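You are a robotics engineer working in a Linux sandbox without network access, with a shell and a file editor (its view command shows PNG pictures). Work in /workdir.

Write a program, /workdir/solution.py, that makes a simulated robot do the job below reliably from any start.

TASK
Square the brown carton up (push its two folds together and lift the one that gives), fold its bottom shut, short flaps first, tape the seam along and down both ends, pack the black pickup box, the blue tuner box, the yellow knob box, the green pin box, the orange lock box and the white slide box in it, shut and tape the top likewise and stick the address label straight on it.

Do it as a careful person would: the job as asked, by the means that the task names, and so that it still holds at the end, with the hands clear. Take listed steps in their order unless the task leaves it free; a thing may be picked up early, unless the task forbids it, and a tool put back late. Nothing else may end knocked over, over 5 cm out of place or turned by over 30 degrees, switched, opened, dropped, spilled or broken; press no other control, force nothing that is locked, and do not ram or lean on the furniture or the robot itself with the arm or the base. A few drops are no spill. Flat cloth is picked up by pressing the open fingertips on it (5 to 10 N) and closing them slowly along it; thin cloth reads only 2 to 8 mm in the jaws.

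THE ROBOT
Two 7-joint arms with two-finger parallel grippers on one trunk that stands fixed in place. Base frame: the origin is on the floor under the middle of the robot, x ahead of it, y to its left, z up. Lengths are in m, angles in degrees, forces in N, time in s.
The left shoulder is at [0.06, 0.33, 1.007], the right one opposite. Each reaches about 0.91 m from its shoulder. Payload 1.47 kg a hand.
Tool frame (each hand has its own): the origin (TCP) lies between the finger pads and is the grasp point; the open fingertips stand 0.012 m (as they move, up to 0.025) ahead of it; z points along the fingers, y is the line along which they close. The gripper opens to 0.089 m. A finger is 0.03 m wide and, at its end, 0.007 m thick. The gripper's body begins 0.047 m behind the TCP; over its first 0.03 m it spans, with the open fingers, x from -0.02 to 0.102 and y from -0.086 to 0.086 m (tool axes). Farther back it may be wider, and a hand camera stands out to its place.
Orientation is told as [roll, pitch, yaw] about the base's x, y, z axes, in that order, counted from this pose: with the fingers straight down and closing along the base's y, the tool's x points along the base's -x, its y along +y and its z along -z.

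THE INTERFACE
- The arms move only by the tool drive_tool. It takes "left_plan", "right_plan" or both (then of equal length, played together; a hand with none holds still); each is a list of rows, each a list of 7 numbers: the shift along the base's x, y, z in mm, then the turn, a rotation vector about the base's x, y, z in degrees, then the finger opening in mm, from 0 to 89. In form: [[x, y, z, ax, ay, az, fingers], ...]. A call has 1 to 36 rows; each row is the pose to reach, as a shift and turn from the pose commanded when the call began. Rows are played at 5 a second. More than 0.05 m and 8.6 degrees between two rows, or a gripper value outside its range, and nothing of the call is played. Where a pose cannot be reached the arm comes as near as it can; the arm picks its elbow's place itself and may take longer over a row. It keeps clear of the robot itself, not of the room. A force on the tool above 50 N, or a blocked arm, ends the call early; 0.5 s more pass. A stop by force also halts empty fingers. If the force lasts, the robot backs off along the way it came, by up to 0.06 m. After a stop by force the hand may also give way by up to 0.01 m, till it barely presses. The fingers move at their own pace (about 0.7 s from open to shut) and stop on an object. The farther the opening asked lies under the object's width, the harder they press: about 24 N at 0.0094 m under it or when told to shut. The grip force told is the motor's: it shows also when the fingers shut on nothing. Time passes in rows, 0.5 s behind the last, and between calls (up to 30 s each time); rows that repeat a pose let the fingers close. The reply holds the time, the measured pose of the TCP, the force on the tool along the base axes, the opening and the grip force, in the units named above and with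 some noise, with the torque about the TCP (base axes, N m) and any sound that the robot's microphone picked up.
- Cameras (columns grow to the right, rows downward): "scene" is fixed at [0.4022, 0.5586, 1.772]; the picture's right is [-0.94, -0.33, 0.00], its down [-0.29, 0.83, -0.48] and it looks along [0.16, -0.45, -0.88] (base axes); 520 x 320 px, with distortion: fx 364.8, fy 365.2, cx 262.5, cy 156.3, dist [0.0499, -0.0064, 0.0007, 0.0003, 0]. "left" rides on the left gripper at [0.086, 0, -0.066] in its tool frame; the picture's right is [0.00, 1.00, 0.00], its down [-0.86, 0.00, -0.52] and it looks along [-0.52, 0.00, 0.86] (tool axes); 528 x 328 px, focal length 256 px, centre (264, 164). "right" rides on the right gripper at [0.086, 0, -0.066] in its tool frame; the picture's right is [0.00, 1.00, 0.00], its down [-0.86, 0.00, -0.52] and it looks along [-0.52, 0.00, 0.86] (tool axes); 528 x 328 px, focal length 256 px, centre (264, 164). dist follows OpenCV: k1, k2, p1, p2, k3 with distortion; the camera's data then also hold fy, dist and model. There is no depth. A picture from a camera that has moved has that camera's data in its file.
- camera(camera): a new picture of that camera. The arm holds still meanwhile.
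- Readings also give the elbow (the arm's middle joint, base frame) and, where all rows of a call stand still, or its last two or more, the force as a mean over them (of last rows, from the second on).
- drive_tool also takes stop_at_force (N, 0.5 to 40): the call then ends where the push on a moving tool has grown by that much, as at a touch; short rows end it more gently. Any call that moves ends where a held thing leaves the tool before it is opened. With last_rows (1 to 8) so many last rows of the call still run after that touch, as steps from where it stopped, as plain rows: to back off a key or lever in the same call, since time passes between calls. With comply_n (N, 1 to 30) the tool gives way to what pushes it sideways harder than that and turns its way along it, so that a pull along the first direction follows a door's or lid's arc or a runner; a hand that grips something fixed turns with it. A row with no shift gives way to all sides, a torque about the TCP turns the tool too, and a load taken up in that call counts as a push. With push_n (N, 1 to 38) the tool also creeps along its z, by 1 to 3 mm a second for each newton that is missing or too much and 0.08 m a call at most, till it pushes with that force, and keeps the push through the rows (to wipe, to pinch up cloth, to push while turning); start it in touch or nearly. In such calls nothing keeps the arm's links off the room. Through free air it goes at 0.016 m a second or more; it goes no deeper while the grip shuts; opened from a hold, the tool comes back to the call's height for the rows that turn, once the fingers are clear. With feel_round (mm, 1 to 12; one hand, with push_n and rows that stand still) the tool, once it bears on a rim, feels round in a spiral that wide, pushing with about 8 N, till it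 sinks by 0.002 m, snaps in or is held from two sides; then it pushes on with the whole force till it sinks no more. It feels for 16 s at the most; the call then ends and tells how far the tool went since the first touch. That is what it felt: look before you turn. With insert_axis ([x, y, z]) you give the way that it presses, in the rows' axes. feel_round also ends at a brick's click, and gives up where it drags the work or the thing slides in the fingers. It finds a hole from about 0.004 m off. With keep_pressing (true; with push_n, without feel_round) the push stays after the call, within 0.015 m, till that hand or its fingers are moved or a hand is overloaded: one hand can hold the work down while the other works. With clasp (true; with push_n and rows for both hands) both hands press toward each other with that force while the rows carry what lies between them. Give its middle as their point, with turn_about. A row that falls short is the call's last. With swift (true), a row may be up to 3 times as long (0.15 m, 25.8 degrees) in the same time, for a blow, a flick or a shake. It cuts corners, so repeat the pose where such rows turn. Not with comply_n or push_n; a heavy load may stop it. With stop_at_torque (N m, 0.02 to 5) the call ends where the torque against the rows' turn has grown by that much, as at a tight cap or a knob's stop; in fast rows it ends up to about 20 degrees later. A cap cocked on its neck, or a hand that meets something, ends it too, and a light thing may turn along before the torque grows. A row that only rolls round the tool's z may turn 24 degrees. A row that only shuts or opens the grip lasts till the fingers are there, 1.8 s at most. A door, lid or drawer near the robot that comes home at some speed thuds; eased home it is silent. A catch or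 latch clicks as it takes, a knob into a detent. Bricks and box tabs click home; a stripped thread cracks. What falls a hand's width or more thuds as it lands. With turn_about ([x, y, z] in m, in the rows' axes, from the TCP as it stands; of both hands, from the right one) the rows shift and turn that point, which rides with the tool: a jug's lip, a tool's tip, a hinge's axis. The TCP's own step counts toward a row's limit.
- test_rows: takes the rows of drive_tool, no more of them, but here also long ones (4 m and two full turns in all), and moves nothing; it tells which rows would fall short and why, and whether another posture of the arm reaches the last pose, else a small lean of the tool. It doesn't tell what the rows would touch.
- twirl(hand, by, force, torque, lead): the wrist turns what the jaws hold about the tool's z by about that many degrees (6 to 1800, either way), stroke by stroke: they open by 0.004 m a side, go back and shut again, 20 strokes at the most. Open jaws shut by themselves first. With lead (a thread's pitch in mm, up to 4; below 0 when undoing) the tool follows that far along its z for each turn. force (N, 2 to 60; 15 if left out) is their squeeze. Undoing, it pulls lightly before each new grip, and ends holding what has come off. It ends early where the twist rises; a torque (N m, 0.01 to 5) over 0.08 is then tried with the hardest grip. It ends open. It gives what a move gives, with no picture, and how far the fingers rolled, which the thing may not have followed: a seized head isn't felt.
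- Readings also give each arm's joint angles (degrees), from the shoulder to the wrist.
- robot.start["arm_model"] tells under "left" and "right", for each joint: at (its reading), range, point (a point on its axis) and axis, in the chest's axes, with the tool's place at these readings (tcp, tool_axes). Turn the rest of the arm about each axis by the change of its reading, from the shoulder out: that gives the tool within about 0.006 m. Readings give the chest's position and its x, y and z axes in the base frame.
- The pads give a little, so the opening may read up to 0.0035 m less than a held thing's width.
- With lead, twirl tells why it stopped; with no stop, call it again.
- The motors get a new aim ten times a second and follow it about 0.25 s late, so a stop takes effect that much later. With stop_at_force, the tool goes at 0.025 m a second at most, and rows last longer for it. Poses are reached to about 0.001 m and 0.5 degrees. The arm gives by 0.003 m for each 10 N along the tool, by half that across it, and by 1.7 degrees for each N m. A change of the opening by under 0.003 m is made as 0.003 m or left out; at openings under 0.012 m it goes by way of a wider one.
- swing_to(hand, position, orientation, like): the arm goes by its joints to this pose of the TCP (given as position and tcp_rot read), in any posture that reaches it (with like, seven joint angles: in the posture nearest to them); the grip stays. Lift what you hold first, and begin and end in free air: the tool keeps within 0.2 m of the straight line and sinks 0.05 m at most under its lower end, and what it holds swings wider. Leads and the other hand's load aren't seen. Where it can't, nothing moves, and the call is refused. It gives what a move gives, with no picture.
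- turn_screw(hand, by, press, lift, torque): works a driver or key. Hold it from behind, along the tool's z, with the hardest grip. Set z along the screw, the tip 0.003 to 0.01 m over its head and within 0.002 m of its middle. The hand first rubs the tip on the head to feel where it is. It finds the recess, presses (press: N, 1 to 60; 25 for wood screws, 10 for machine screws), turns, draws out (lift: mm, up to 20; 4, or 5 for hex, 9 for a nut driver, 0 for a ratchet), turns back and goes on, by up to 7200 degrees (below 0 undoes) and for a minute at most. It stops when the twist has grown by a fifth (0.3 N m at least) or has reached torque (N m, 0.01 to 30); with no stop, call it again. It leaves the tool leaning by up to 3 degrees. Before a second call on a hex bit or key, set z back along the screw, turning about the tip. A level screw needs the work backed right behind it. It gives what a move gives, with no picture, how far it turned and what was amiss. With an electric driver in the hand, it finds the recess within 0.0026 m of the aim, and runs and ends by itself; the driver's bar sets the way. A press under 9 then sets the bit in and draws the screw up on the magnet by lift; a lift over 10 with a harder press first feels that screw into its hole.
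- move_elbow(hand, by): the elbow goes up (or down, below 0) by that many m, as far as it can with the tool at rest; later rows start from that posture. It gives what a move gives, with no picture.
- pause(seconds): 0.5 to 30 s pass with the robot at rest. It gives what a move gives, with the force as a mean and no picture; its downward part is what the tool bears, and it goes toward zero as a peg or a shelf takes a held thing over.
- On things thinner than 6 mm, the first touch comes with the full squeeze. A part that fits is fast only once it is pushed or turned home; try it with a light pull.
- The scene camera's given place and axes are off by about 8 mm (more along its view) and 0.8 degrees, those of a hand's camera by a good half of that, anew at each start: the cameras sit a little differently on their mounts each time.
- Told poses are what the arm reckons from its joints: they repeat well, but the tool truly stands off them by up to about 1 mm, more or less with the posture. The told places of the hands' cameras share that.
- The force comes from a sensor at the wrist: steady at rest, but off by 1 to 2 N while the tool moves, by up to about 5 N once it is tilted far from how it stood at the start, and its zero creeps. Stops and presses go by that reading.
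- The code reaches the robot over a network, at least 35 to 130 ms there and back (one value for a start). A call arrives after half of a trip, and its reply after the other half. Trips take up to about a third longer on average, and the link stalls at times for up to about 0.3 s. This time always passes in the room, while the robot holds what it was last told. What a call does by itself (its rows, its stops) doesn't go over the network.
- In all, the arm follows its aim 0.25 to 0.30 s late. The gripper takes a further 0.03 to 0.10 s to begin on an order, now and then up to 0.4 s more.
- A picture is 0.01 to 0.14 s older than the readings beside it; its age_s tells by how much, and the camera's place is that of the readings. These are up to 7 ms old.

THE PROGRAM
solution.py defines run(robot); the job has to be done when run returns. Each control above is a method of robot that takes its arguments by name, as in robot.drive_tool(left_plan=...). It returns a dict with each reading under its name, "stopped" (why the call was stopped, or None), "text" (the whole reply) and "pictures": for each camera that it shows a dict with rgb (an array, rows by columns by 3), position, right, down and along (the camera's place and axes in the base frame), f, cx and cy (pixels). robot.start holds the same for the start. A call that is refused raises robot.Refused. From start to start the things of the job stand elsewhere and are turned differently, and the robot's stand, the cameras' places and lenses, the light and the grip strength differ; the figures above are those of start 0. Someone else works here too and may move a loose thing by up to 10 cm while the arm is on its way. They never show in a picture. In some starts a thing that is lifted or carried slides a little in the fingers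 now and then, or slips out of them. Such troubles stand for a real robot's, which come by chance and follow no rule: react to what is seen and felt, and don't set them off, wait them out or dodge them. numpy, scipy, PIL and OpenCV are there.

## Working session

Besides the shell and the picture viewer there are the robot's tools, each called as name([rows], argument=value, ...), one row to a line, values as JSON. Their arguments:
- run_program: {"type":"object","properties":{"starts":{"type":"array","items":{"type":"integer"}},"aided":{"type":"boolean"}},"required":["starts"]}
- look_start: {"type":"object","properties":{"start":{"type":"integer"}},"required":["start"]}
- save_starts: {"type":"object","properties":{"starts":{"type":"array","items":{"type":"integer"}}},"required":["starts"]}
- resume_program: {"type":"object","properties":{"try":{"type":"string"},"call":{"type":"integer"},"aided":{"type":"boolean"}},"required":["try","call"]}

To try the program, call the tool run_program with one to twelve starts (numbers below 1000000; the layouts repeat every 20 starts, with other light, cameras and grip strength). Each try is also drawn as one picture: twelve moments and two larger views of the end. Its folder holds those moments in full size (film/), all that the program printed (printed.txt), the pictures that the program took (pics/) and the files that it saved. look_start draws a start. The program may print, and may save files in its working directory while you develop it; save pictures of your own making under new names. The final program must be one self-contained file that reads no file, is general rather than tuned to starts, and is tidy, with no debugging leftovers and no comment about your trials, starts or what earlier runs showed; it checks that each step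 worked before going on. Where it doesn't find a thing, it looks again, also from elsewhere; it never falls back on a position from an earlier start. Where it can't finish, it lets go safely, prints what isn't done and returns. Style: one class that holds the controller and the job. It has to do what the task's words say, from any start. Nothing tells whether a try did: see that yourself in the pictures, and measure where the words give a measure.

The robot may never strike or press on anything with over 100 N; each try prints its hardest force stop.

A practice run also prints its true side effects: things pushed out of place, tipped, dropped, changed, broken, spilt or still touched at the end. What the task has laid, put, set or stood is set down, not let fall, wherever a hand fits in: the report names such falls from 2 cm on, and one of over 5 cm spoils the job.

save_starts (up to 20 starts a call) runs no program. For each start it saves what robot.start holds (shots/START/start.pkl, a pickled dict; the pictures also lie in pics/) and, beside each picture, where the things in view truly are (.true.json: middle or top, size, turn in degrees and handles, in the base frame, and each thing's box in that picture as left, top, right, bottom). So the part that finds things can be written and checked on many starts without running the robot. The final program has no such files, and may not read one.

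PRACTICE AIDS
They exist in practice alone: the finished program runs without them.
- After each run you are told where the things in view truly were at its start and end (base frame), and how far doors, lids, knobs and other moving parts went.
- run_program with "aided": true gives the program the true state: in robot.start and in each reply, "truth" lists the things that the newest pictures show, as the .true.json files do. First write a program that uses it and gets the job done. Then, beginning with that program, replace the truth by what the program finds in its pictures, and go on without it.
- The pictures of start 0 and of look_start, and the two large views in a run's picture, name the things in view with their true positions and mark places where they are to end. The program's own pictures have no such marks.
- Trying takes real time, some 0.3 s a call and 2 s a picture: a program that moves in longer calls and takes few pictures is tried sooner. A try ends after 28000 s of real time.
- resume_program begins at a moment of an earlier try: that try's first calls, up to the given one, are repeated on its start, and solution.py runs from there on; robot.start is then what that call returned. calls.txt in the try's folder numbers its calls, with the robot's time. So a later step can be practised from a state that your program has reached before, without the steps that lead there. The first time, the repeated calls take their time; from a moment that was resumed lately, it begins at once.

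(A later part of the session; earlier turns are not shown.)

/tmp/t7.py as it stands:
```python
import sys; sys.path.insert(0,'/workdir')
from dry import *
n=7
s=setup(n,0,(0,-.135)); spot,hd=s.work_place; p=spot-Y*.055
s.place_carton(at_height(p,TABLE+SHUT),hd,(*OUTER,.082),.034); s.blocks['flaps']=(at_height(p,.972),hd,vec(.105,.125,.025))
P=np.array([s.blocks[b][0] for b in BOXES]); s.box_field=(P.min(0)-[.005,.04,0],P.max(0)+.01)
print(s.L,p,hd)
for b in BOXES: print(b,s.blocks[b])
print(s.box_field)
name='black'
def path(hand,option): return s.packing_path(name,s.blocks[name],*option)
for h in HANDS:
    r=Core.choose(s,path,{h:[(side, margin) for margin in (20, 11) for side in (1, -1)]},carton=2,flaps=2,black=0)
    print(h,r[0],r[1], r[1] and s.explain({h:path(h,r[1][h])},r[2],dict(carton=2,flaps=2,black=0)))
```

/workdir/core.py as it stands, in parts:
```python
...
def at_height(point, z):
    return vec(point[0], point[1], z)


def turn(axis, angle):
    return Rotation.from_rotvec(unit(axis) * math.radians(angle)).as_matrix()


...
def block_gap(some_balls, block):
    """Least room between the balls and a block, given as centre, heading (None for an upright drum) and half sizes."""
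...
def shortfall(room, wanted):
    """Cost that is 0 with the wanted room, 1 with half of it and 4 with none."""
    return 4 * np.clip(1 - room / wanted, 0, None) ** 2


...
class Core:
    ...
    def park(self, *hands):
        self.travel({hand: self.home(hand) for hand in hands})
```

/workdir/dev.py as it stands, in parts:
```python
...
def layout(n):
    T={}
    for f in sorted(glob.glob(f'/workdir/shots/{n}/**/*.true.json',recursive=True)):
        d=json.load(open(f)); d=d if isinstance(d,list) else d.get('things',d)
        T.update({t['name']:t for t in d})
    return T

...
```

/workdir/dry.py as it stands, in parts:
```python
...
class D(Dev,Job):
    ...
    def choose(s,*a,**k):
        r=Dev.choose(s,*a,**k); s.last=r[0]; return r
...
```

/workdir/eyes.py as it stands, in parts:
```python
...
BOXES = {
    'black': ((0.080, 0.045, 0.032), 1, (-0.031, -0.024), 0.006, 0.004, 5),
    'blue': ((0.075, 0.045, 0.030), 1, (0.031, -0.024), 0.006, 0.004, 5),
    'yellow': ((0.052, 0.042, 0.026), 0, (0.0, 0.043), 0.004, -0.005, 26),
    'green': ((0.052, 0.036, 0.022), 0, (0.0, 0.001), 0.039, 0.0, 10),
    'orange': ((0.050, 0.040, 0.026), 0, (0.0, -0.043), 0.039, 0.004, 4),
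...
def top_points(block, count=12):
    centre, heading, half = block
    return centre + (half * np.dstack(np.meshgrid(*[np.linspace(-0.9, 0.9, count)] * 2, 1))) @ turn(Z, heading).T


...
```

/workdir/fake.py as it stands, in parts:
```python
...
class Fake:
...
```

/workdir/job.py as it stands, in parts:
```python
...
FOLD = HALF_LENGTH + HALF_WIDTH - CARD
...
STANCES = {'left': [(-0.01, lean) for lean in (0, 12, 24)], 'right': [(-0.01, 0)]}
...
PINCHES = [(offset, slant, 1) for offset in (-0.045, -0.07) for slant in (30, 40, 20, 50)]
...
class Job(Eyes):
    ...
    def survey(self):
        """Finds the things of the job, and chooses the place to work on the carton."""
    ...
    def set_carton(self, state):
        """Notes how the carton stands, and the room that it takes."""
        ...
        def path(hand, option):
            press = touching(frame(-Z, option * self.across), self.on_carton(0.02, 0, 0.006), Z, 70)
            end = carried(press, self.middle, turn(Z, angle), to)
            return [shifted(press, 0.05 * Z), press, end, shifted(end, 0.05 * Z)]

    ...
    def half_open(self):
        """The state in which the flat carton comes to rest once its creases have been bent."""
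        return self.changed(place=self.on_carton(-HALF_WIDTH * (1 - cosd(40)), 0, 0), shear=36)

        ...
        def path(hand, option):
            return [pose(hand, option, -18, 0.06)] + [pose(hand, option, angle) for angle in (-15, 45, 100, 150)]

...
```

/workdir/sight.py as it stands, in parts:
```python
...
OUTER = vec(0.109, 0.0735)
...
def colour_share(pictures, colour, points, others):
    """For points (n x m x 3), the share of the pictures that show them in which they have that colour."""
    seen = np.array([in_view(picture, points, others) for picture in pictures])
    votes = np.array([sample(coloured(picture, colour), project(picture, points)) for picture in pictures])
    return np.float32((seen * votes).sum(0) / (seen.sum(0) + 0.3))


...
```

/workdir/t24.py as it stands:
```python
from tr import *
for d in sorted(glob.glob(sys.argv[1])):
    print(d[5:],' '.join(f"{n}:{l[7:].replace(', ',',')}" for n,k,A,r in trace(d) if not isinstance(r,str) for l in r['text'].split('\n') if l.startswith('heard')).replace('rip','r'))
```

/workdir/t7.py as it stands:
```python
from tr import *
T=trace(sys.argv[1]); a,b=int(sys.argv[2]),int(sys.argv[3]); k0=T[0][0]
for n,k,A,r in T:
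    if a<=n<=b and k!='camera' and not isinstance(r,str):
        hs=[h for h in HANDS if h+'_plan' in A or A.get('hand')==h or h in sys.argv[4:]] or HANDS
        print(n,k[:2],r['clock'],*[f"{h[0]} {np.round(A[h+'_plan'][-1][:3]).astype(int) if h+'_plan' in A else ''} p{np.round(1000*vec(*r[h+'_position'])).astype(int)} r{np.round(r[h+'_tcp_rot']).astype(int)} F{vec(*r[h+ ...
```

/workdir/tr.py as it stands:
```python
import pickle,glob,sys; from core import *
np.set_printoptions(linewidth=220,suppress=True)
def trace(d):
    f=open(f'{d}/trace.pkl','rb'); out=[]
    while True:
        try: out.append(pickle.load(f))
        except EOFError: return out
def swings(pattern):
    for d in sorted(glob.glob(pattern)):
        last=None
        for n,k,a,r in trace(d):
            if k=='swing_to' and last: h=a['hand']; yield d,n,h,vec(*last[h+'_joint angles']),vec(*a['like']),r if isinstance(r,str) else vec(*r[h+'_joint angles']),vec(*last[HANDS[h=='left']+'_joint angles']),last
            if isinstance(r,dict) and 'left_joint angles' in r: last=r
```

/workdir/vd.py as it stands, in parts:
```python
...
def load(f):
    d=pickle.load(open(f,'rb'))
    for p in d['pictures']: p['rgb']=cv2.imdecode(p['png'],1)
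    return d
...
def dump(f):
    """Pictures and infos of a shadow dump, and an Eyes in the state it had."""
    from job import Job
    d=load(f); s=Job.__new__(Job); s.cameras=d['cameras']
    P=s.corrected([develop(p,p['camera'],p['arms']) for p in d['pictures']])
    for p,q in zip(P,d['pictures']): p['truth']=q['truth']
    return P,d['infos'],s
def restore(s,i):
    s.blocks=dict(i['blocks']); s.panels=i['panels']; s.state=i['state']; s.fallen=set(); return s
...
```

```bash
cd /workdir && sed -n 7,60p runs/090_start44/log.txt | cut -c1-330
```

```text
#60 t=71  d1 label [1.01 0.79] err [ 0.5  1.6 -0.4] 0.1 at [ 0.62  -0.109] 0
#60 t=71  d1 gun [0.83] err [1.6 1.3 0. ] 0.4 at [ 0.492 -0.582] 3
#60 t=71  d1 carton [0.58 1.  ] [ 441 -285  -70    3   -3    0    4    0    1    0] err [ 2 -1 -1  1 -3  0  4  0] 
#60 t=71  d1 box black [0.78 0.54] err [-0.8  0.9  0. ] 1.3 at [0.376 0.111] -23
#60 t=71  d1 box blue [0.54 0.66] err [0.9 1.3 0. ] -0.0 at [ 0.534 -0.009] 62
#60 t=71  d1 box yellow [0.98 0.6 ] err [0.3 1.7 0. ] 0.2 at [0.433 0.012] -52
#60 t=71  d1 box green [0.81 0.59] err [-0.1  1.4  0. ] -0.6 at [ 0.353 -0.002] 12
#60 t=71  d1 box orange [0.68 0.5 ] err [-1.3  2.   0. ] -0.1 at [0.407 0.213] -30
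#60 t=71  d1 box white [0.96 0.57] err [-0.8  2.1  0. ] 0.8 at [0.504 0.217] -51
#60 t=71 STEP 1 square the carton up
   look: [(25, 50, 90), (25, 65, -90)] cost 1.1 L 0.5 R 0.6 gap 260
#69 t=102  d2 carton [0.55 1.  ] [ 440 -282  -70    2   -1    0    3   -1    1    0] err [ 1  2  0  0 -1  0  0 -1] 
   room 20 2.0 [  0.   0. -10.] 0.03
   slide: [1] cost 0.4 L 0.0 R 0.4 gap 119
#77 t=118  d3 there True [ 0.46  2.07 -0.27  0.8   0.37] true off [-1 -2  0  0  0  0 -3  1]
   look: [(25, 50, 90), (25, 65, -90)] cost 1.1 L 0.4 R 0.7 gap 260
#92 t=136  d4 carton [0.56 1.  ] [ 439 -281  -71    2    1    0    3    0    1    0] err [0 3 0 0 1 0 0 0] 
   square_up: [(-0.01, 0.0), (-0.01, 0.0)] cost 1.7 L 1.3 R 0.4 gap 128
#103 t=149  d5 there True [ 0.48  1.42 -1.6  -0.03  0.23] true off [ 0 -3  0  0 -1  0 -3  0]
   square squeeze 18 push 30 -> 30 shrink 3.5
   look: [(25, 50, -90), (25, 65, -90)] cost 1.1 L 0.5 R 0.6 gap 231
#120 t=182  d6 carton [0.54 1.   0.2  0.54] [ 435 -266  -71   36    0   -4   -9    1    1    0] err [ 0  1  0  1  0 -4 -9  1] 
#120 t=182 STEP 2 stand it up
   stand_up: [(-0.07, 40.0, 1.0)] cost 39.3 L 37.0 R 0.0 gap 16
       l: strain 0.6@8.0/9 q=[-32, 62, 107, 109, -66, 56, 12] short 0 column 7@0.0
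   refused left [  47.   31.   47.  113. -101.   93.   51.] it found no way there; nothing moved
   refused left [  44.   46.   56.  114. -129.  104.   42.] it found no way there; nothing moved
   travel lacks 20 mm
   refused left [  44.   46.   56.  114. -129.  104.   42.] it found no way there; nothing moved
   stand_up: [(-0.07, 40.0, 1.0)] cost 39.8 L 37.6 R 0.0 gap 16
       l: strain 0.4@1.0/9 q=[56, 42, 33, 105, -125, 87, 47] short 0 column 7@0.0
   refused left [  58.   36.   38.  113. -119.   93.   48.] it found no way there; nothing moved
   travel lacks 20 mm
   refused left [  58.   36.   38.  113. -119.   93.   48.] it found no way there; nothing moved
   travel lacks 20 mm
   refused left [  58.   36.   38.  113. -119.   93.   48.] it found no way there; nothing moved
   stand_up: [(-0.045, 50.0, 1.0)] cost 40.9 L 38.4 R 0.0 gap 15
       l: strain 0.6@1.0/9 q=[96, 38, -18, 103, -117, 58, 62] short 0 column 7@0.0
   stand_up: [(-0.045, 50.0, 1.0)] cost 40.9 L 38.4 R 0.0 gap 15
       l: strain 0.6@1.0/9 q=[96, 38, -18, 103, -117, 58, 62] short 0 column 7@0.0
Could not stand it up: the arms cannot reach the work
#133 t=195 RECOVER
   look: [(25, 50, -90), (25, 65, -90)] cost 1.0 L 0.5 R 0.5 gap 230
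#143 t=207 BAD d7 carton [0.54 1.  ] [ 435 -266  -71   36    0    3  -12    1    1    0] err [  0   2   0   1   0   3 -12   1] 
   stand_up: [(-0.07, 40.0, 1.0)] cost 38.4 L 36.1 R 0.0 gap 16
       l: strain 0.6@8.0/9 q=[-32, 62, 107, 109, -66, 56, 13] short 0 column 7@0.0
   refused left [ 48.  27.  47. 116. -98.  90.  33.] it found no way there; nothing moved
   refused left [  44.   46.   56.  114. -129.  104.   42.] it found no way there; nothing moved
   travel lacks 20 mm
   refused left [  44.   46.   56.  114. -129.  104.   42.] it found no way there; nothing moved
   stand_up: [(-0.07, 40.0, 1.0)] cost 38.9 L 36.7 R 0.0 gap 16
       l: strain 0.4@1.0/9 q=[55, 42, 33, 105, -126, 88, 47] short 0 column 7@0.0
   refused left [  58.   36.   38.  113. -119.   93.   48.] it found no way there; nothing moved
   travel lacks 20 mm
```

```bash
cd /workdir && cat > t25.py <<'EOF'
import dry,sys,io,contextlib,time
from dry import *
def one(n):
    s=D(Fake()); s.costs=[]; s.T=layout(n); s.n=n; s.survey(); s.park(*HANDS); start=s.state
    others = [block for name, block in s.blocks.items() if name not in ('carton', 'flaps')]
    outline = np.array([(x, y, 0, 0) for x in np.linspace(-FOLD, FOLD, 24) for y in np.linspace(-OPEN, OPEN, 16)])
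    fingers = np.array([(side * (FOLD + out), -0.01, 0.015, 0.02) for side in (1, -1) for out in (0.01, 0.025)])
    def room(shape, state):
        placed = np.column_stack([at_height(state, TABLE + 0.01) + shape[:, :3] @ turn(Z, state[2]).T, shape[:, 3]])
        return min(block_gap(placed, block) for block in others)
    def cost(move):
        state = start + move
        return shortfall(room(fingers, state), 0.02) + shortfall(room(outline, state), 0.012)
    def full(move):
        s.set_carton(start+move); a=s.choose(s.squaring_path, STANCES, carton=0, flaps=0)[0]; s.set_carton(s.half_open())
        return a,s.choose(s.raising_path, {'left': PINCHES}, carton=0, flaps=0)[0]
    t=time.time(); z=np.zeros(10); f0=full(z); dt=time.time()-t
    moves=[np.pad(vec(x/100,y/100,0),(0,7)) for x in range(-4,5,2) for y in range(-4,7,2)]
    R=sorted([(cost(m)+np.hypot(*m[:2])/.08+sum(f:=full(m))/3,m,f) for m in sorted(moves,key=cost)[:14]],key=lambda r:r[0])[:1]
    return f"{n:2} rel {(1000*(start[:2]-s.label[:2])).round()} abs {(1000*start[:2]).round()} {start[2]:.0f} rooms {1000*room(fingers,start):.0f} {1000*room(outline,start):.0f} now {np.round(f0,1)} {dt:.1f}s | "+' '.join(f"{c:.1f} {(m[:2]*100).round()} {np.round(f,1)} {1000*room(fingers,start+m):.0f}" for c,m,f in R)
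with Pool() as p: print(*p.map(one,range(20),1),sep='\n')
EOF
time OMP_NUM_THREADS=1 python t25.py
```

```text
 0 rel [-170. -181.] abs [ 550. -142.] -62 rooms 3 35 now [35.6  1.4] 0.3s | 1.2 [2. 4.] [1.2 0.8] 29
 1 rel [-145. -176.] abs [ 625. -237.] -55 rooms 14 -1 now [1.e+06 1.e+00] 0.2s | 1.8 [-4.  2.] [2.8 1.1] 27
 2 rel [-165. -169.] abs [ 555. -180.] -90 rooms 13 22 now [0.8 1.1] 0.4s | 0.9 [ 0. -2.] [0.9 1.1] 33
 3 rel [-177. -209.] abs [ 593. -170.] -73 rooms 27 38 now [4.9 0.8] 0.4s | 0.8 [-2.  0.] [0.8 0.8] 43
 4 rel [-181. -173.] abs [ 439. -284.] -70 rooms 29 45 now [ 1.7 42. ] 0.3s | 1.4 [4. 0.] [1.3 1.4] 25
 5 rel [-161. -189.] abs [ 659. -250.] -87 rooms 14 7 now [32.   1.6] 0.4s | 1.3 [-2.  4.] [0.7 1.6] 27
 6 rel [-147. -194.] abs [ 673. -205.] -74 rooms -5 37 now [23.   0.9] 0.4s | 0.9 [-2.  2.] [0.8 0.9] 21
 7 rel [-221. -200.] abs [ 399. -261.] -87 rooms 23 31 now [1.  2.2] 0.3s | 1.1 [0. 0.] [1.  2.2] 23
 8 rel [-194. -190.] abs [ 576. -201.] -90 rooms -4 22 now [3.7 1. ] 0.4s | 0.9 [-2. -2.] [0.7 1. ] 25
 9 rel [-202. -167.] abs [ 618. -228.] -90 rooms 43 22 now [0.7 1.7] 0.4s | 0.8 [0. 0.] [0.7 1.7] 43
10 rel [-165. -169.] abs [ 505. -230.] -90 rooms 38 7 now [0.9 0.9] 0.4s | 0.8 [ 0. -2.] [0.8 1. ] 41
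11 rel [-141. -213.] abs [ 629. -374.] -73 rooms -9 28 now [47.1  1.4] 0.3s | 1.6 [-4.  2.] [1.7 1.4] 22
12 rel [-165. -205.] abs [ 605. -366.] -81 rooms 18 51 now [3.6 1.8] 0.3s | 1.2 [-2.  0.] [1.3 1.6] 21
13 rel [-180. -186.] abs [ 490. -297.] -86 rooms 38 43 now [1.1 1. ] 0.3s | 0.7 [0. 0.] [1.1 1. ] 38
14 rel [-143. -195.] abs [ 477. -306.] -79 rooms -7 35 now [41.6  1.1] 0.3s | 1.2 [0. 4.] [1.  1.1] 20
15 rel [-160. -184.] abs [ 560. -295.] -83 rooms 19 46 now [9.2 1.3] 0.4s | 1.0 [-2.  2.] [0.8 1.1] 24
16 rel [-196. -142.] abs [ 474. -153.] -88 rooms 31 16 now [1.  1.1] 0.4s | 0.7 [0. 0.] [1.  1.1] 31
17 rel [-193. -124.] abs [ 477. -235.] -75 rooms 44 31 now [0.9 1. ] 0.3s | 0.6 [0. 0.] [0.9 1. ] 44
18 rel [-165. -169.] abs [ 555. -230.] -90 rooms 13 42 now [0.7 1.2] 0.4s | 0.8 [ 0. -2.] [0.7 1. ] 33
19 rel [-162. -159.] abs [ 458. -170.] -68 rooms 30 26 now [2.4 1.2] 0.3s | 1.2 [0. 0.] [2.4 1.2] 30
real	0m53.239s
user	1m44.247s
sys	0m1.079s
```

```bash
cd /workdir && cat t12.py; for s in 34 40 47 49 51 53; do python t12.py runs/090_start$s 2>&1 | cut -c1-170 | head -12; done; grep -a 'Could not\|NOT AT' runs/090_start{34,40,47,49,51,53}/log.txt | cut -c1-170
```

```text
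from tr import *
for d in sorted(glob.glob('runs/09*')+glob.glob('runs/089*')):
    held={}; ev=[]; tot=0; last=0
    for n,k,A,r in trace(d):
        if isinstance(r,str) or 'left_grip_width' not in r: continue
        for h in HANDS:
            w,f=1000*r[h+'_grip_width'],r[h+'_grip_force']
            if h+'_plan' in A:
                g=A[h+'_plan'][-1][6]
                if h in held and g>held[h][0]: del held[h]
                elif h not in held and f>10 and w>g+.2: held[h]=[w,r['clock']]
            if h in held:
                if abs(w-held[h][0])>.6 or 'left the tool' in (r['stopped'] or '') and h in r['stopped'] or 'thud' in r['text']:
                    ev.append(f"#{n} {h[0]} {held[h][0]:.1f}->{w:.1f} f{f:.0f} after {r['clock']-held[h][1]:.0f}s"+' stop'*bool(r['stopped'])+' thud'*('thud' in r['text'])); held[h][0]=w
                    if w<.1: del held[h]
    print(d[5:],ev)
089_start21 []
089_start24 []
089_start26 []
089_start28 ['#246 r 21.9->22.5 f29 after 28s', '#248 r 22.5->21.9 f28 after 32s']
089_start31 []
089_start33 []
090_start34 ['#1004 r 22.1->22.7 f26 after 98s', '#1007 r 22.7->28.2 f26 after 102s', '#1012 r 28.2->22.4 f26 after 107s']
090_start40 ['#175 l 3.6->4.3 f18 after 26s', '#176 l 4.3->3.6 f18 after 28s']
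090_start41 []
090_start44 []
090_start47 ['#755 r 21.8->0.0 f22 after 118s stop thud']
090_start49 ['#147 l 3.5->4.1 f25 after 21s', '#149 l 4.1->3.5 f25 after 30s', '#826 r 21.9->24.3 f28 after 90s', '#838 r 24.3->21.9 f28 after 104s']
089_start21 []
089_start24 []
089_start26 []
089_start28 ['#246 r 21.9->22.5 f29 after 28s', '#248 r 22.5->21.9 f28 after 32s']
089_start31 []
089_start33 []
090_start34 ['#1004 r 22.1->22.7 f26 after 98s', '#1007 r 22.7->28.2 f26 after 102s', '#1012 r 28.2->22.4 f26 after 107s']
090_start40 ['#175 l 3.6->4.3 f18 after 26s', '#176 l 4.3->3.6 f18 after 28s']
090_start41 []
090_start44 []
090_start47 ['#755 r 21.8->0.0 f22 after 118s stop thud']
090_start49 ['#147 l 3.5->4.1 f25 after 21s', '#149 l 4.1->3.5 f25 after 30s', '#826 r 21.9->24.3 f28 after 90s', '#838 r 24.3->21.9 f28 after 104s']
089_start21 []
089_start24 []
089_start26 []
089_start28 ['#246 r 21.9->22.5 f29 after 28s', '#248 r 22.5->21.9 f28 after 32s']
089_start31 []
089_start33 []
090_start34 ['#1004 r 22.1->22.7 f26 after 98s', '#1007 r 22.7->28.2 f26 after 102s', '#1012 r 28.2->22.4 f26 after 107s']
090_start40 ['#175 l 3.6->4.3 f18 after 26s', '#176 l 4.3->3.6 f18 after 28s']
090_start41 []
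090_start44 []
090_start47 ['#755 r 21.8->0.0 f22 after 118s stop thud']
090_start49 ['#147 l 3.5->4.1 f25 after 21s', '#149 l 4.1->3.5 f25 after 30s', '#826 r 21.9->24.3 f28 after 90s', '#838 r 24.3->21.9 f28 after 104s']
089_start21 []
089_start24 []
089_start26 []
089_start28 ['#246 r 21.9->22.5 f29 after 28s', '#248 r 22.5->21.9 f28 after 32s']
089_start31 []
089_start33 []
090_start34 ['#1004 r 22.1->22.7 f26 after 98s', '#1007 r 22.7->28.2 f26 after 102s', '#1012 r 28.2->22.4 f26 after 107s']
090_start40 ['#175 l 3.6->4.3 f18 after 26s', '#176 l 4.3->3.6 f18 after 28s']
090_start41 []
090_start44 []
090_start47 ['#755 r 21.8->0.0 f22 after 118s stop thud']
090_start49 ['#147 l 3.5->4.1 f25 after 21s', '#149 l 4.1->3.5 f25 after 30s', '#826 r 21.9->24.3 f28 after 90s', '#838 r 24.3->21.9 f28 after 104s']
089_start21 []
089_start24 []
089_start26 []
089_start28 ['#246 r 21.9->22.5 f29 after 28s', '#248 r 22.5->21.9 f28 after 32s']
089_start31 []
089_start33 []
090_start34 ['#1004 r 22.1->22.7 f26 after 98s', '#1007 r 22.7->28.2 f26 after 102s', '#1012 r 28.2->22.4 f26 after 107s']
090_start40 ['#175 l 3.6->4.3 f18 after 26s', '#176 l 4.3->3.6 f18 after 28s']
090_start41 []
090_start44 []
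090_start47 ['#755 r 21.8->0.0 f22 after 118s stop thud']
090_start49 ['#147 l 3.5->4.1 f25 after 21s', '#149 l 4.1->3.5 f25 after 30s', '#826 r 21.9->24.3 f28 after 90s', '#838 r 24.3->21.9 f28 after 104s']
089_start21 []
089_start24 []
089_start26 []
089_start28 ['#246 r 21.9->22.5 f29 after 28s', '#248 r 22.5->21.9 f28 after 32s']
089_start31 []
089_start33 []
090_start34 ['#1004 r 22.1->22.7 f26 after 98s', '#1007 r 22.7->28.2 f26 after 102s', '#1012 r 28.2->22.4 f26 after 107s']
090_start40 ['#175 l 3.6->4.3 f18 after 26s', '#176 l 4.3->3.6 f18 after 28s']
090_start41 []
090_start44 []
090_start47 ['#755 r 21.8->0.0 f22 after 118s stop thud']
090_start49 ['#147 l 3.5->4.1 f25 after 21s', '#149 l 4.1->3.5 f25 after 30s', '#826 r 21.9->24.3 f28 after 90s', '#838 r 24.3->21.9 f28 after 104s']
runs/090_start34/log.txt:Could not square the carton up: a move ended early (stopped in row 2 (left hand): the force on the tool passed its limit at 50 N (the readings ar
runs/090_start34/log.txt:Could not tape the bottom from one end: the tape gun has slid in the fingers
runs/090_start34/log.txt:Could not tape the bottom from one end: the tape gun has slid in the fingers
runs/090_start34/log.txt:Could not tape the bottom from one end: the tape gun has slid in the fingers
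runs/090_start34/log.txt:Could not set it upright: the carton is not where it was
runs/090_start34/log.txt:Could not pack the blue box: the box is not between the fingers 68.5
runs/090_start40/log.txt:Could not stand it up: the carton is not where it was
runs/090_start40/log.txt:Could not set it upright: the carton is not where it was
runs/090_start47/log.txt:Could not put the tape gun back: a swing ended early (stopped (right hand): the held thing left the tool; the commanded pose is now the measured 
runs/090_start49/log.txt:Could not stand it up: the carton is not where it was
runs/090_start49/log.txt:Could not tape the bottom from one end: the tape gun has slid in the fingers
runs/090_start49/log.txt:Could not pack the blue box: the blue box is not where it was
runs/090_start49/log.txt:[19,64 d5 5N] [-6,64 d5 5N] [-32,64 d5 6N] [-58,64 d5 6N] [-83,64 d5 6N] [-109,64 d5 6N] Could not tape the top to the other end: the hand finds 
runs/090_start51/log.txt:Could not tape the bottom from one end: a swing ended early (stopped (right hand): the held thing left the tool; the commanded pose is now the me
runs/090_start51/log.txt:Could not tape the bottom from one end: the tape gun is nowhere to be seen
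runs/090_start51/log.txt:Could not tape the bottom from one end: the tape gun is nowhere to be seen
runs/090_start51/log.txt:Could not tape the bottom from one end: the tape gun is nowhere to be seen
runs/090_start53/log.txt:Could not tape the bottom from one end: a thing slipped out of the fingers
runs/090_start53/log.txt:Could not tape the bottom from one end: the tape gun is nowhere to be seen
runs/090_start53/log.txt:Could not tape the bottom from one end: the tape gun is nowhere to be seen
runs/090_start53/log.txt:Could not tape the bottom from one end: the tape gun is nowhere to be seen
```

```bash
cd /workdir && grep -a 'TILTED' runs/090_start{47,51,53}/log.txt | sort | uniq -c | head; cat t13.py; ls runs/090_start51 | grep -v 'look\|snap' ; tail -c 1500 runs/090_start51/printed.txt
```

```text
      1 runs/090_start47/log.txt:#483 t=768 TILTED black pickup box 8
      1 runs/090_start47/log.txt:#512 t=819 TILTED blue tuner box 8
from vd import *
from eyes import *
np.set_printoptions(linewidth=200,suppress=True)
import sys
for run in sorted(glob.glob(sys.argv[1])):
    out=[]
    for f in sorted(glob.glob(run+'/look*.pkl')):
        d=pickle.load(open(f,'rb')); i=d['infos'][-1]
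        if i['kind']=='seat' and i['true']:
            p,R,_=i['pose']; c=R.T@(vec(*i['true']['centre'])-p); nom=-GUN_HELD_AXES.T@GUN_HELD_AT
            out.append(f"{int(f[-7:-4])}:{(1000*GUN_HELD_AXES@(c-nom)).round().astype(int)}t{i['true'].get('tilt')}")
    print(run[-2:],*out)
calls.txt
film
film.png
log.txt
pics
printed.txt
solution.py
trace.pkl
gave up at tape the bottom from one end mishaps 3 call 471 t=668 real 612 cpu 92
```

```bash
cd /workdir && cat > t26.py <<'EOF'
import sys,glob,pickle,numpy as np
for d in sys.argv[1:]:
    last=None; print(d)
    for f in sorted(glob.glob(d+'/look*.pkl')):
        D=pickle.load(open(f,'rb')); T={}
        for p in D['pictures']: T.update(p['truth'])
        t=T.get('red tape gun')
        if t and (last is None or np.linalg.norm(np.subtract(t['centre'],last))>.02): print('  ',f[-7:-4],D['clock'],t['centre'],t.get('yaw'),t.get('tilt')); last=t['centre']
EOF
python t26.py runs/090_start47 runs/090_start51 runs/090_start53
```

```text
runs/090_start47
   001 71.8 [0.541, -0.504, 0.879] 4.0 0
   016 370.6 [0.543, -0.506, 1.025] 4.0 5
   017 382.6 [0.517, -0.394, 1.159] 23.0 92
   019 445.9 [0.431, -0.147, 1.181] -69.0 91
   051 1072.8 [0.541, -0.506, 0.879] 4.0 0
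   054 1093.7 [0.542, -0.508, 1.026] 4.0 4
   055 1106.2 [0.514, -0.448, 1.09] -169.0 88
   057 1160.5 [0.43, -0.2, 1.112] -72.0 90
   059 1225.5 [0.541, -0.504, 0.879] 2.0 0
runs/090_start51
   001 61.9 [0.683, -0.623, 0.879] -4.0 0
   015 355.7 [0.683, -0.625, 1.026] -4.0 4
   016 374.8 [0.671, -0.471, 1.157] 42.0 95
runs/090_start53
   001 67.0 [0.561, -0.552, 0.879] 21.0 0
   015 344.7 [0.562, -0.552, 1.027] 21.0 4
   016 358.9 [0.574, -0.44, 1.159] 55.0 91
```

```bash
cd /workdir && mkdir -p old/c6 && cp core.py job.py eyes.py sight.py old/c6/ && python - <<'EOF'
import pickle,sys
sys.path.insert(0,'/workdir')
from tr import *
seen=set()
for n,k,A,r in trace(glob.glob('runs/091*')[0]):
    if isinstance(r,dict):
        for l in r.get('text','').split('\n'):
            if l.startswith('heard') and l not in seen: seen.add(l); print(l, [q for q in r if 'heard' in q or 'sound' in q])
EOF
python t24.py 'runs/091*' | cut -c1-600; cat ed.py; grep -a 'is_at' runs/090_start{34,40,47,49}/log.txt | awk '{print $0}' | cut -c14-150 | head -60
```

```text
heard: rip ['heard']
heard: snap ['heard']
091_start53 249:r 253:r 254:r 255:r 256:r 257:r 258:r 261:snap 357:r 358:r 359:r 362:r 363:r 364:r 365:r 366:r 369:snap
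class Ed:
    def __init__(s,f): s.f=f; s.s=open(f).read()
    def rep(s,a,b,n=1):
        assert s.s.count(a)==n or (n==0 and a in s.s),(a,s.s.count(a))
        s.s=s.s.replace(a,b)
    def cut(s,a,b,new):
        """Replaces from a up to (not including) b."""
        assert s.s.count(a)==1,(a,s.s.count(a)); i=s.s.index(a); j=s.s.index(b,i+1) if b else len(s.s); s.s=s.s[:i]+new+s.s[j:]
    def __enter__(s): return s
    def __exit__(s,t,*a):
        if t is None: open(s.f,'w').write(s.s)
t34/log.txt:#699 t=1012  d56 is_at black True [0.64 0.55 0.64 0.48] err [-0.4  0.1  0. ] -0.7 at [ 0.36  -0.028] -80
t34/log.txt:#707 t=1037  d57 is_at black True [ 0.63  0.43  0.91 -0.36] err [-2.   1.3  0. ] -0.3 at [ 0.417 -0.283] 18
t34/log.txt:#722 t=1054  d59 is_at blue True [0.62 0.66 0.02 0.2 ] err [-0.7  0.5  0. ] -0.6 at [0.361 0.112] -71
t34/log.txt:#753 t=1100  d62 is_at blue True [0.58 0.69 0.89 0.8 ] err [-1.1  0.4  0. ] -0.2 at [0.34  0.034] -70
t34/log.txt:#761 t=1124  d63 is_at blue True [ 0.52  0.68  4.9  -0.64] err [ 1.8 -2.   0. ] -0.1 at [ 0.436 -0.341] 18
t34/log.txt:#777 t=1143  d65 is_at yellow True [0.62 0.59 0.79 0.04] err [-0.6  0.3  0. ] -0.5 at [0.374 0.217] -88
t34/log.txt:#785 t=1169  d66 is_at yellow True [ 0.55  0.61  0.86 -0.87] err [-1.  0.  0.] 0.9 at [ 0.49  -0.291] -72
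t34/log.txt:#804 t=1193  d68 is_at green True [0.6  0.55 0.59 0.29] err [-0.1  0.9  0. ] -0.6 at [0.451 0.01 ] -29
t34/log.txt:#812 t=1216  d69 is_at green True [0.59 0.49 4.53 0.15] err [0.  0.1 2. ] -0.1 at [ 0.45  -0.304] -72
t34/log.txt:#830 t=1240  d71 is_at orange True [0.49 0.62 0.94 0.24] err [0.1 0.8 0. ] -1.1 at [0.543 0.043] 83
t34/log.txt:#838 t=1264  d72 is_at orange True [0.57 0.65 0.79 0.5 ] err [ 0.2 -0.4  2. ] -0.1 at [ 0.408 -0.317] -72
t34/log.txt:#853 t=1281  d74 is_at white True [ 0.68  0.59  6.2  -0.25] err [-0.9  0.3  0. ] -0.1 at [0.477 0.148] -18
t34/log.txt:#861 t=1306  d75 is_at white True [ 0.61  0.62  1.17 -0.52] err [-0.  -0.7  0. ] -0.1 at [ 0.491 -0.291] -72
t40/log.txt:#488 t=712  d32 is_at black True [0.53 0.66 0.32 0.17] err [-1.6 -0.3  0. ] -0.1 at [0.467 0.255] 6
t40/log.txt:#496 t=738  d33 is_at black True [ 0.57  0.47  9.74 -0.09] err [-2.6  2.5  0. ] -0.4 at [ 0.487 -0.133] 27
t40/log.txt:#514 t=765  d35 is_at blue True [ 0.57  0.72  1.85 -0.24] err [-1.1  0.6  0. ] 0.8 at [0.466 0.384] 2
t40/log.txt:#522 t=781  d36 is_at blue True [ 0.57  0.67  0.9  -0.69] err [-1.8 -0.9  0. ] 0.8 at [0.474 0.179] 47
t40/log.txt:#531 t=796  d37 is_at blue True [ 0.63  0.71  1.18 -0.28] err [-1.8 -0.9  0. ] 0.8 at [0.474 0.179] 47
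t40/log.txt:#539 t=820  d38 is_at blue True [ 0.48  0.62  5.12 -0.83] err [ 0.2 -2.9  0. ] 0.6 at [ 0.515 -0.189] 27
t40/log.txt:#558 t=844  d40 is_at yellow True [ 0.66  0.61  0.34 -0.78] err [-1.6  0.5  0. ] 0.7 at [0.618 0.334] 27
t40/log.txt:#566 t=870  d41 is_at yellow True [0.59 0.63 1.23 0.66] err [-1.8 -0.2  0. ] -0.4 at [ 0.561 -0.131] -63
t40/log.txt:#584 t=895  d43 is_at green True [0.51 0.67 3.39 0.16] err [-0.5  2.7  0. ] 0.7 at [0.602 0.232] -16
t40/log.txt:#592 t=910  d44 is_at green True [0.46 0.63 1.2  0.49] err [-0.8  0.1  0. ] -0.3 at [0.474 0.179] 29
t40/log.txt:#603 t=926  d45 is_at green True [0.57 0.67 0.6  0.56] err [-0.8  0.1  0. ] -0.3 at [0.474 0.179] 29
t40/log.txt:#611 t=949  d46 is_at green True [0.51 0.53 4.43 0.67] err [-0.4 -0.   2. ] -0.4 at [ 0.524 -0.15 ] -63
t40/log.txt:#631 t=974  d48 is_at orange True [ 0.49  0.61  0.59 -0.19] err [-1.5  0.3  0. ] 0.2 at [0.62  0.158] 75
t40/log.txt:#639 t=990  d49 is_at orange True [0.38 0.62 0.73 0.06] err [0.2 0.1 0. ] 0.2 at [0.474 0.179] 120
t40/log.txt:#645 t=997  d50 is_at orange True [ 0.3   0.69  0.39 -0.17] err [0.2 0.1 0. ] 0.2 at [0.474 0.179] 120
t40/log.txt:#653 t=1020  d51 is_at orange True [0.49 0.58 0.82 0.79] err [-0.7  0.3  2. ] -0.4 at [ 0.484 -0.17 ] -63
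t40/log.txt:#673 t=1045  d53 is_at white True [ 0.65  0.73  0.74 -0.08] err [-0.7  0.2  0. ] 0.6 at [0.531 0.122] 40
t40/log.txt:#681 t=1067  d54 is_at white True [0.64 0.61 0.62 0.33] err [-0.9 -0.7  0. ] 0.6 at [ 0.562 -0.131] -63
t47/log.txt:#115 t=176  d6 is_at blue True [ 0.63  0.79  1.63 -0.97] err [-1.4  0.8  0. ] 1.3 at [0.433 0.006] 81
t47/log.txt:#123 t=192  d7 is_at blue True [ 0.55  0.72  0.33 -0.29] err [-0.3  0.7  0. ] 0.3 at [0.491 0.087] 171
t47/log.txt:#458 t=714  d29 is_at black True [0.54 0.75 1.12 0.47] err [-2.  -0.1  0. ] 0.5 at [0.421 0.243] 19
t47/log.txt:#466 t=730  d30 is_at black True [0.36 0.76 1.57 0.24] err [-2.3  0.7  0. ] -0.5 at [ 0.391 -0.013] 19
t47/log.txt:#475 t=744  d31 is_at black True [ 0.31  0.75  1.7  -0.15] err [-2.3  0.7  0. ] -0.5 at [ 0.391 -0.013] 19
t47/log.txt:#483 t=768  d32 is_at black True [0.61 0.48 2.78 1.67] err [-2.5 -0.8 -1. ] 0.1 at [ 0.416 -0.227] 18
t47/log.txt:#504 t=794  d34 is_at blue True [0.63 0.76 1.87 0.09] err [-1.   0.7  0. ] 0.6 at [0.49  0.087] -8
t47/log.txt:#512 t=819  d35 is_at blue True [ 0.6   0.62  4.49 -0.58] err [ 2.8 -0.7  0. ] 0.1 at [ 0.435 -0.286] 18
t47/log.txt:#527 t=837  d37 is_at yellow True [ 0.69  0.71  1.27 -0.07] err [-1.   1.1  0. ] 0.3 at [0.522 0.014] -83
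t47/log.txt:#535 t=860  d38 is_at yellow True [ 0.64  0.64  0.69 -0.36] err [-1.2 -0.4  0. ] 0.1 at [ 0.489 -0.235] -72
t47/log.txt:#549 t=875  d40 is_at green True [ 0.59  0.7   1.7  -0.17] err [-1.2  0.5  0. ] 0.1 at [0.454 0.174] -3
t47/log.txt:#557 t=899  d41 is_at green True [0.59 0.56 4.2  0.94] err [-0.1  0.5  2. ] 0.1 at [ 0.449 -0.248] -72
t47/log.txt:#571 t=916  d43 is_at orange True [ 0.55  0.66  0.67 -0.5 ] err [-1.6  0.9  0. ] 1.3 at [0.389 0.112] 16
t47/log.txt:#579 t=941  d44 is_at orange True [0.48 0.59 1.68 1.66] err [-1.9 -0.2  2. ] 0.1 at [ 0.407 -0.262] -72
t47/log.txt:#594 t=958  d46 is_at white True [0.66 0.73 1.78 0.47] err [-0.7  0.5  0. ] -0.1 at [0.535 0.144] -0
t47/log.txt:#602 t=982  d47 is_at white True [0.66 0.62 0.36 0.35] err [-0.2 -0.1  0. ] 0.1 at [ 0.49  -0.235] -72
t49/log.txt:#483 t=723  d35 is_at black True [ 0.58  0.53  1.23 -0.51] err [-0.2 -0.9  0. ] 0.6 at [0.546 0.06 ] 88
t49/log.txt:#491 t=746  d36 is_at black True [0.6  0.47 7.59 0.25] err [-2.5  1.6  0. ] 0.1 at [ 0.557 -0.237] 33
t49/log.txt:#511 t=774 BAD d38 is_at blue False BAD [ 0.    0.13  2.64 20.64] err [54.8 77.   0. ] 3.4 at [0.625 0.209] 34
t49/log.txt:#537 t=808  d41 is_at blue True [ 0.6   0.54  2.12 -0.15] err [-0.1 -0.1  0. ] 0.4 at [0.57  0.132] 31
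t49/log.txt:#545 t=824  d42 is_at blue True [0.48 0.57 1.52 0.14] err [-1.4  0.8  0. ] -0.6 at [ 0.572 -0.005] -14
t49/log.txt:#548 t=826  d43 is_at blue True [0.58 0.62 1.   0.53] err [-1.4  0.8  0. ] -0.6 at [ 0.572 -0.005] -14
t49/log.txt:#556 t=850  d44 is_at blue True [ 0.53  0.66  3.63 -0.28] err [-2.6 -2.3  0. ] 0.1 at [ 0.59  -0.289] 33
t49/log.txt:#571 t=865  d46 is_at yellow True [0.69 0.59 0.79 0.3 ] err [ 0.1 -0.   0. ] -0.3 at [0.64  0.074] -86
t49/log.txt:#579 t=889  d47 is_at yellow True [0.65 0.65 0.5  0.51] err [-0.4  0.3  0. ] -0.9 at [ 0.63  -0.227] -57
t49/log.txt:#599 t=915  d49 is_at green True [ 0.53  0.5   1.39 -0.66] err [ 0.4 -0.6  0. ] 0.8 at [0.737 0.096] -68
t49/log.txt:#607 t=930  d50 is_at green True [0.46 0.49 2.61 0.31] err [ 0.6 -0.2  0. ] -0.2 at [0.572 0.02 ] -68
t49/log.txt:#614 t=943  d51 is_at green True [0.54 0.58 1.55 0.12] err [ 0.6 -0.2  0. ] -0.2 at [0.572 0.02 ] -68
t49/log.txt:#622 t=965  d52 is_at green True [0.54 0.52 3.75 0.75] err [-0.6  0.3  2. ] 0.1 at [ 0.594 -0.25 ] -57
```

```bash
cd /workdir && cat > t27.py <<'EOF'
from vd import *
from eyes import *
import sys
np.set_printoptions(linewidth=200,suppress=True)
for run in ['runs/090_start34','runs/090_start40','runs/090_start47','runs/090_start49']:
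    for f in sorted(glob.glob(run+'/look*.pkl')):
        i=pickle.load(open(f,'rb'))['infos'][-1]; st=i['state']
        if st is None or not st[9] or st[8] or max(st[6:8])>-20: continue
        if not (i['kind']=='carton' or i['kind']=='is_at' and math.dist(i['found'][0][:2],st[:2])<.08): continue
        P,I,s=dump(f); restore(s,i)
        grid=top_points((at_height(st,TABLE+.03),st[2],vec(*OUTER,0)),40); cell=4*OUTER.prod()*.81/1600*1e6
        print(run[-2:],f[-7:-4],i['kind'],i.get('name',''),[int(colour_share(P,n,grid,s.panels).sum()*cell) for n in BOXES])
EOF
python t27.py
```

```text
34 054 carton  [3430, 0, 0, 0, 7, 0]
34 057 is_at black [4597, 0, 0, 0, 0, 509]
34 060 carton  [6587, 0, 0, 0, 1, 725]
34 063 is_at blue [5739, 2362, 0, 0, 0, 928]
34 066 is_at yellow [3264, 1898, 1177, 0, 0, 657]
34 069 is_at green [5016, 1453, 1186, 1472, 0, 1080]
34 072 is_at orange [4692, 967, 1015, 1447, 1346, 754]
34 075 is_at white [4563, 979, 38, 1493, 1190, 2027]
34 077 carton  [6870, 199, 0, 1666, 1631, 2525]
40 030 carton  [2135, 0, 0, 0, 3, 0]
40 033 is_at black [5925, 0, 0, 0, 0, 655]
40 038 is_at blue [4983, 1937, 0, 0, 0, 1883]
40 041 is_at yellow [3149, 1376, 1285, 0, 0, 1140]
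40 046 is_at green [5045, 1269, 1360, 1495, 8, 1846]
40 051 is_at orange [4156, 883, 1224, 1398, 1202, 1288]
40 054 is_at white [3548, 737, 24, 1500, 960, 2543]
40 056 carton  [5502, 209, 15, 1237, 1290, 3996]
47 027 carton  [3540, 0, 0, 0, 0, 0]
47 032 is_at black [6836, 0, 0, 0, 0, 675]
47 035 is_at blue [8724, 2083, 0, 0, 0, 1176]
47 038 is_at yellow [3030, 1773, 1213, 0, 0, 1014]
47 041 is_at green [7123, 1617, 1155, 1509, 0, 1521]
47 044 is_at orange [6348, 1012, 894, 1390, 987, 1121]
47 047 is_at white [4513, 1102, 0, 1540, 691, 2830]
47 049 carton  [5705, 213, 21, 1582, 1148, 3626]
49 033 carton  [1141, 0, 0, 0, 0, 0]
49 036 is_at black [4369, 0, 0, 0, 0, 703]
49 039 carton  [3600, 0, 0, 0, 0, 966]
49 044 is_at blue [6305, 1999, 0, 0, 0, 1393]
49 047 is_at yellow [3649, 1565, 1355, 0, 0, 836]
49 052 is_at green [6697, 1425, 1175, 1499, 0, 1277]
49 057 is_at orange [4572, 971, 1248, 1457, 1028, 1453]
49 062 is_at white [3713, 962, 0, 1412, 940, 2909]
49 064 carton  [6580, 461, 0, 1393, 1344, 2314]
```

```bash
cd /workdir && grep -a -n -A14 'STEP 1 ' runs/090_start34/log.txt | cut -c1-200; N=$(grep -a -m1 'RECOVER' runs/090_start34/log.txt | sed 's/#\([0-9]*\).*/\1/'); python t7.py runs/090_start34 $((N-8)) $((N+1)); grep -a 'square squeeze' runs/090*/log.txt runs/089*/log.txt | cut -c6-100
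```

```text
16:#60 t=73 STEP 1 square the carton up
17-   look: [(25, 50, 90), (25, 65, -90)] cost 1.0 L 0.5 R 0.6 gap 257
18-#69 t=104  d2 carton [0.57 1.  ] [ 478 -308  -80    0   -4    0    2   -3    1    0] err [ 1 -2 -1 -2 -4  0  0 -3] 
19-   room 5 2.0 [ 0. 20.  0.] 0.003
20-   slide: [1] cost 0.5 L 0.0 R 0.5 gap 103
21-#77 t=117  d3 there True [0.48 0.42 0.02 0.09 0.27] true off [-1  2  1  2  4  0 -2  3]
22-   stop: stopped in row 3 (right hand): the held thing left the tool; the commanded pose is now the measured one {} [0.0, 70.1]
23-   look: [(25, 50, 90), (25, 50, 180)] cost 0.9 L 0.4 R 0.6 gap 245
24-#93 t=136  d4 carton [0.58 1.  ] [ 479 -292  -80    1   -2    0   -1   -3    1    0] err [ 1 -2  0 -1 -2  0 -1 -3] 
25-   square_up: [(-0.01, 0.0), (-0.01, 0.0)] cost 3.9 L 0.5 R 3.4 gap 128
26-#108 t=156  d5 there True [ 0.44  0.08 -1.69  0.47  0.47] true off [-1  2  0  1  2  0  1  3]
27-   !! a move ended early (stopped in row 2 (left hand): the force on the tool passed its limit at 50 N (the readings are from after the stop); the commanded pose is now the measured one) q [15.0, 3
28-   text: ['stops so far: 1, the hardest at 50 N', 'stopped in row 2 (left hand): the force on the tool passed its limit at 50 N (the readings are from after the stop); the commanded pose is now the
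29-Could not square the carton up: a move ended early (stopped in row 2 (left hand): the force on the tool passed its limit at 50 N (the readings are from after the stop); the commanded pose is now th
30-#113 t=164 RECOVER
105 dr 155.8 l [0 1 0] p[433 -96 935] r[  0   2 100] F[0.1 0.1 0.1] w0.0/17 r [ 0  0 -1] p[ 504 -493  938] r[  0   8 -80] F[ 0.  -0.2 -0.2] w0.0/14
109 dr 158.6 l [  0   0 -58] p[434 -97 878] r[  0   2 100] F[-0.1  0.3  0.1] w0.0/18 r [  0   0 -58] p[ 504 -493  880] r[  0   8 -80] F[ 0.1 -0.2  0. ] w0.0/15
110 dr 159.9 l [ 1 -8 -2] p[ 435 -105  876] r[  0   2 100] F[0.  0.2 0.2] w0.0/18 r [-1  8 -2] p[ 503 -484  878] r[  0   8 -80] F[ 0.1 -0.3 -0.1] w0.0/15
111 dr 161.8 l [  3 -18   0] p[ 438 -108  876] r[  0   0 100] F[-14.6  34.8  13.7] w0.0/20 r [-3 18 -1] p[ 501 -483  880] r[  0   6 -81] F[  4.9 -26.1  -0.2] w0.0/20
112 dr 163.1 l [ 1 -4  0] p[ 438 -109  876] r[  0  -1 100] F[-17.5  43.4  16.9] w0.0/21 r [-1  4  0] p[ 501 -484  880] r[  0   6 -81] F[  6.3 -33.9   0.2] w0.0/20
113 dr 164.0 l [0 0 0] p[ 438 -109  876] r[  0  -1 100] F[-0.5  1.1  0.2] w0.0/18 r [-1  5 34] p[ 500 -485  879] r[  0   6 -82] F[ 0.  -1.7 -0.2] w0.0/20 stopped in row 2 (left hand): the force on the tool passed i
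114 dr 166.0 l [  0   0 100] p[ 438 -110  976] r[  0  -1 100] F[ 0.1  0.2 -0.1] w0.0/17
090_start34/log.txt:   square squeeze 22 push 32 -> 32 shrink 3.5
090_start40/log.txt:   square squeeze 23 push 32 -> 31 shrink 3.7
090_start41/log.txt:   square squeeze 22 push 33 -> 31 shrink 3.9
090_start44/log.txt:   square squeeze 18 push 30 -> 30 shrink 3.5
090_start47/log.txt:   square squeeze 19 push 38 -> 35 shrink 3.5
090_start49/log.txt:   square squeeze 29 push 32 -> 32 shrink 3.2
090_start51/log.txt:   square squeeze 23 push 32 -> 31 shrink 3.8
090_start53/log.txt:   square squeeze 21 push 33 -> 33 shrink 3.2
089_start21/log.txt:   square squeeze 19 push 30 -> 29 shrink 4.4
089_start24/log.txt:   square squeeze 19 push 33 -> 33 shrink 3.6
089_start26/log.txt:   square squeeze 28 push 33 -> 33 shrink 3.1
089_start28/log.txt:   square squeeze 24 push 31 -> 30 shrink 3.7
089_start31/log.txt:   square squeeze 22 push 33 -> 31 shrink 4.3
089_start33/log.txt:   square squeeze 21 push 34 -> 33 shrink 3.2
```

```bash
cd /workdir && cat > t28.py <<'EOF'
from tr import *
for d in sorted(glob.glob('runs/090*')+glob.glob('runs/089*')):
    out=[]
    for n,k,A,r in trace(d):
        if n<190 and isinstance(r,dict) and 'left_plan' in A and 'right_plan' in A and np.linalg.norm(r['right_ft_force'])>22:
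            L,R=vec(*r['left_ft_force']),vec(*r['right_ft_force']); out.append(f"L{np.hypot(*L[:2]):.0f},{L[2]:.0f} z{1000*r['left_position'][2]-850:.1f} R{np.hypot(*R[:2]):.0f},{R[2]:.0f}")
    print(d[-2:],*out[:7],sep=' | ')
EOF
python t28.py
```

```text
21 | L34,8 z25.9 R30,1 | L34,7 z25.7 R28,7
24 | L38,15 z25.5 R33,1 | L39,15 z25.3 R33,8
26 | L24,6 z25.8 R23,1 | L32,8 z25.8 R30,2 | L36,10 z26.0 R34,1 | L37,10 z25.8 R33,8
28 | L23,7 z26.9 R23,0 | L30,9 z26.9 R31,2 | L30,8 z26.8 R30,6
31 | L29,7 z27.2 R26,0 | L35,9 z27.2 R33,1 | L35,8 z27.1 R31,8 | L2,3 z160.1 R4,28
33 | L32,11 z25.6 R30,0 | L36,12 z25.9 R34,0 | L36,12 z25.3 R33,8
34 | L38,14 z26.2 R27,-0 | L47,17 z26.2 R34,0 | L38,14 z26.3 R29,0 | L44,16 z26.4 R32,0 | L44,16 z26.2 R33,8
40 | L31,14 z26.3 R26,0 | L37,16 z26.1 R32,0 | L38,16 z26.0 R31,7
41 | L33,12 z26.2 R28,0 | L38,14 z26.3 R33,1 | L38,13 z26.2 R31,8
44 | L35,14 z25.9 R30,0 | L35,13 z25.7 R30,6
47 | L39,15 z25.6 R38,1 | L39,15 z25.4 R35,9
49 | L31,6 z27.1 R29,2 | L33,6 z27.2 R33,3 | L34,6 z27.2 R33,7
51 | L27,6 z27.8 R25,-0 | L34,7 z27.9 R31,0 | L35,7 z27.8 R30,7
53 | L31,11 z26.1 R29,0 | L35,12 z26.0 R33,1 | L36,12 z25.8 R33,8
```

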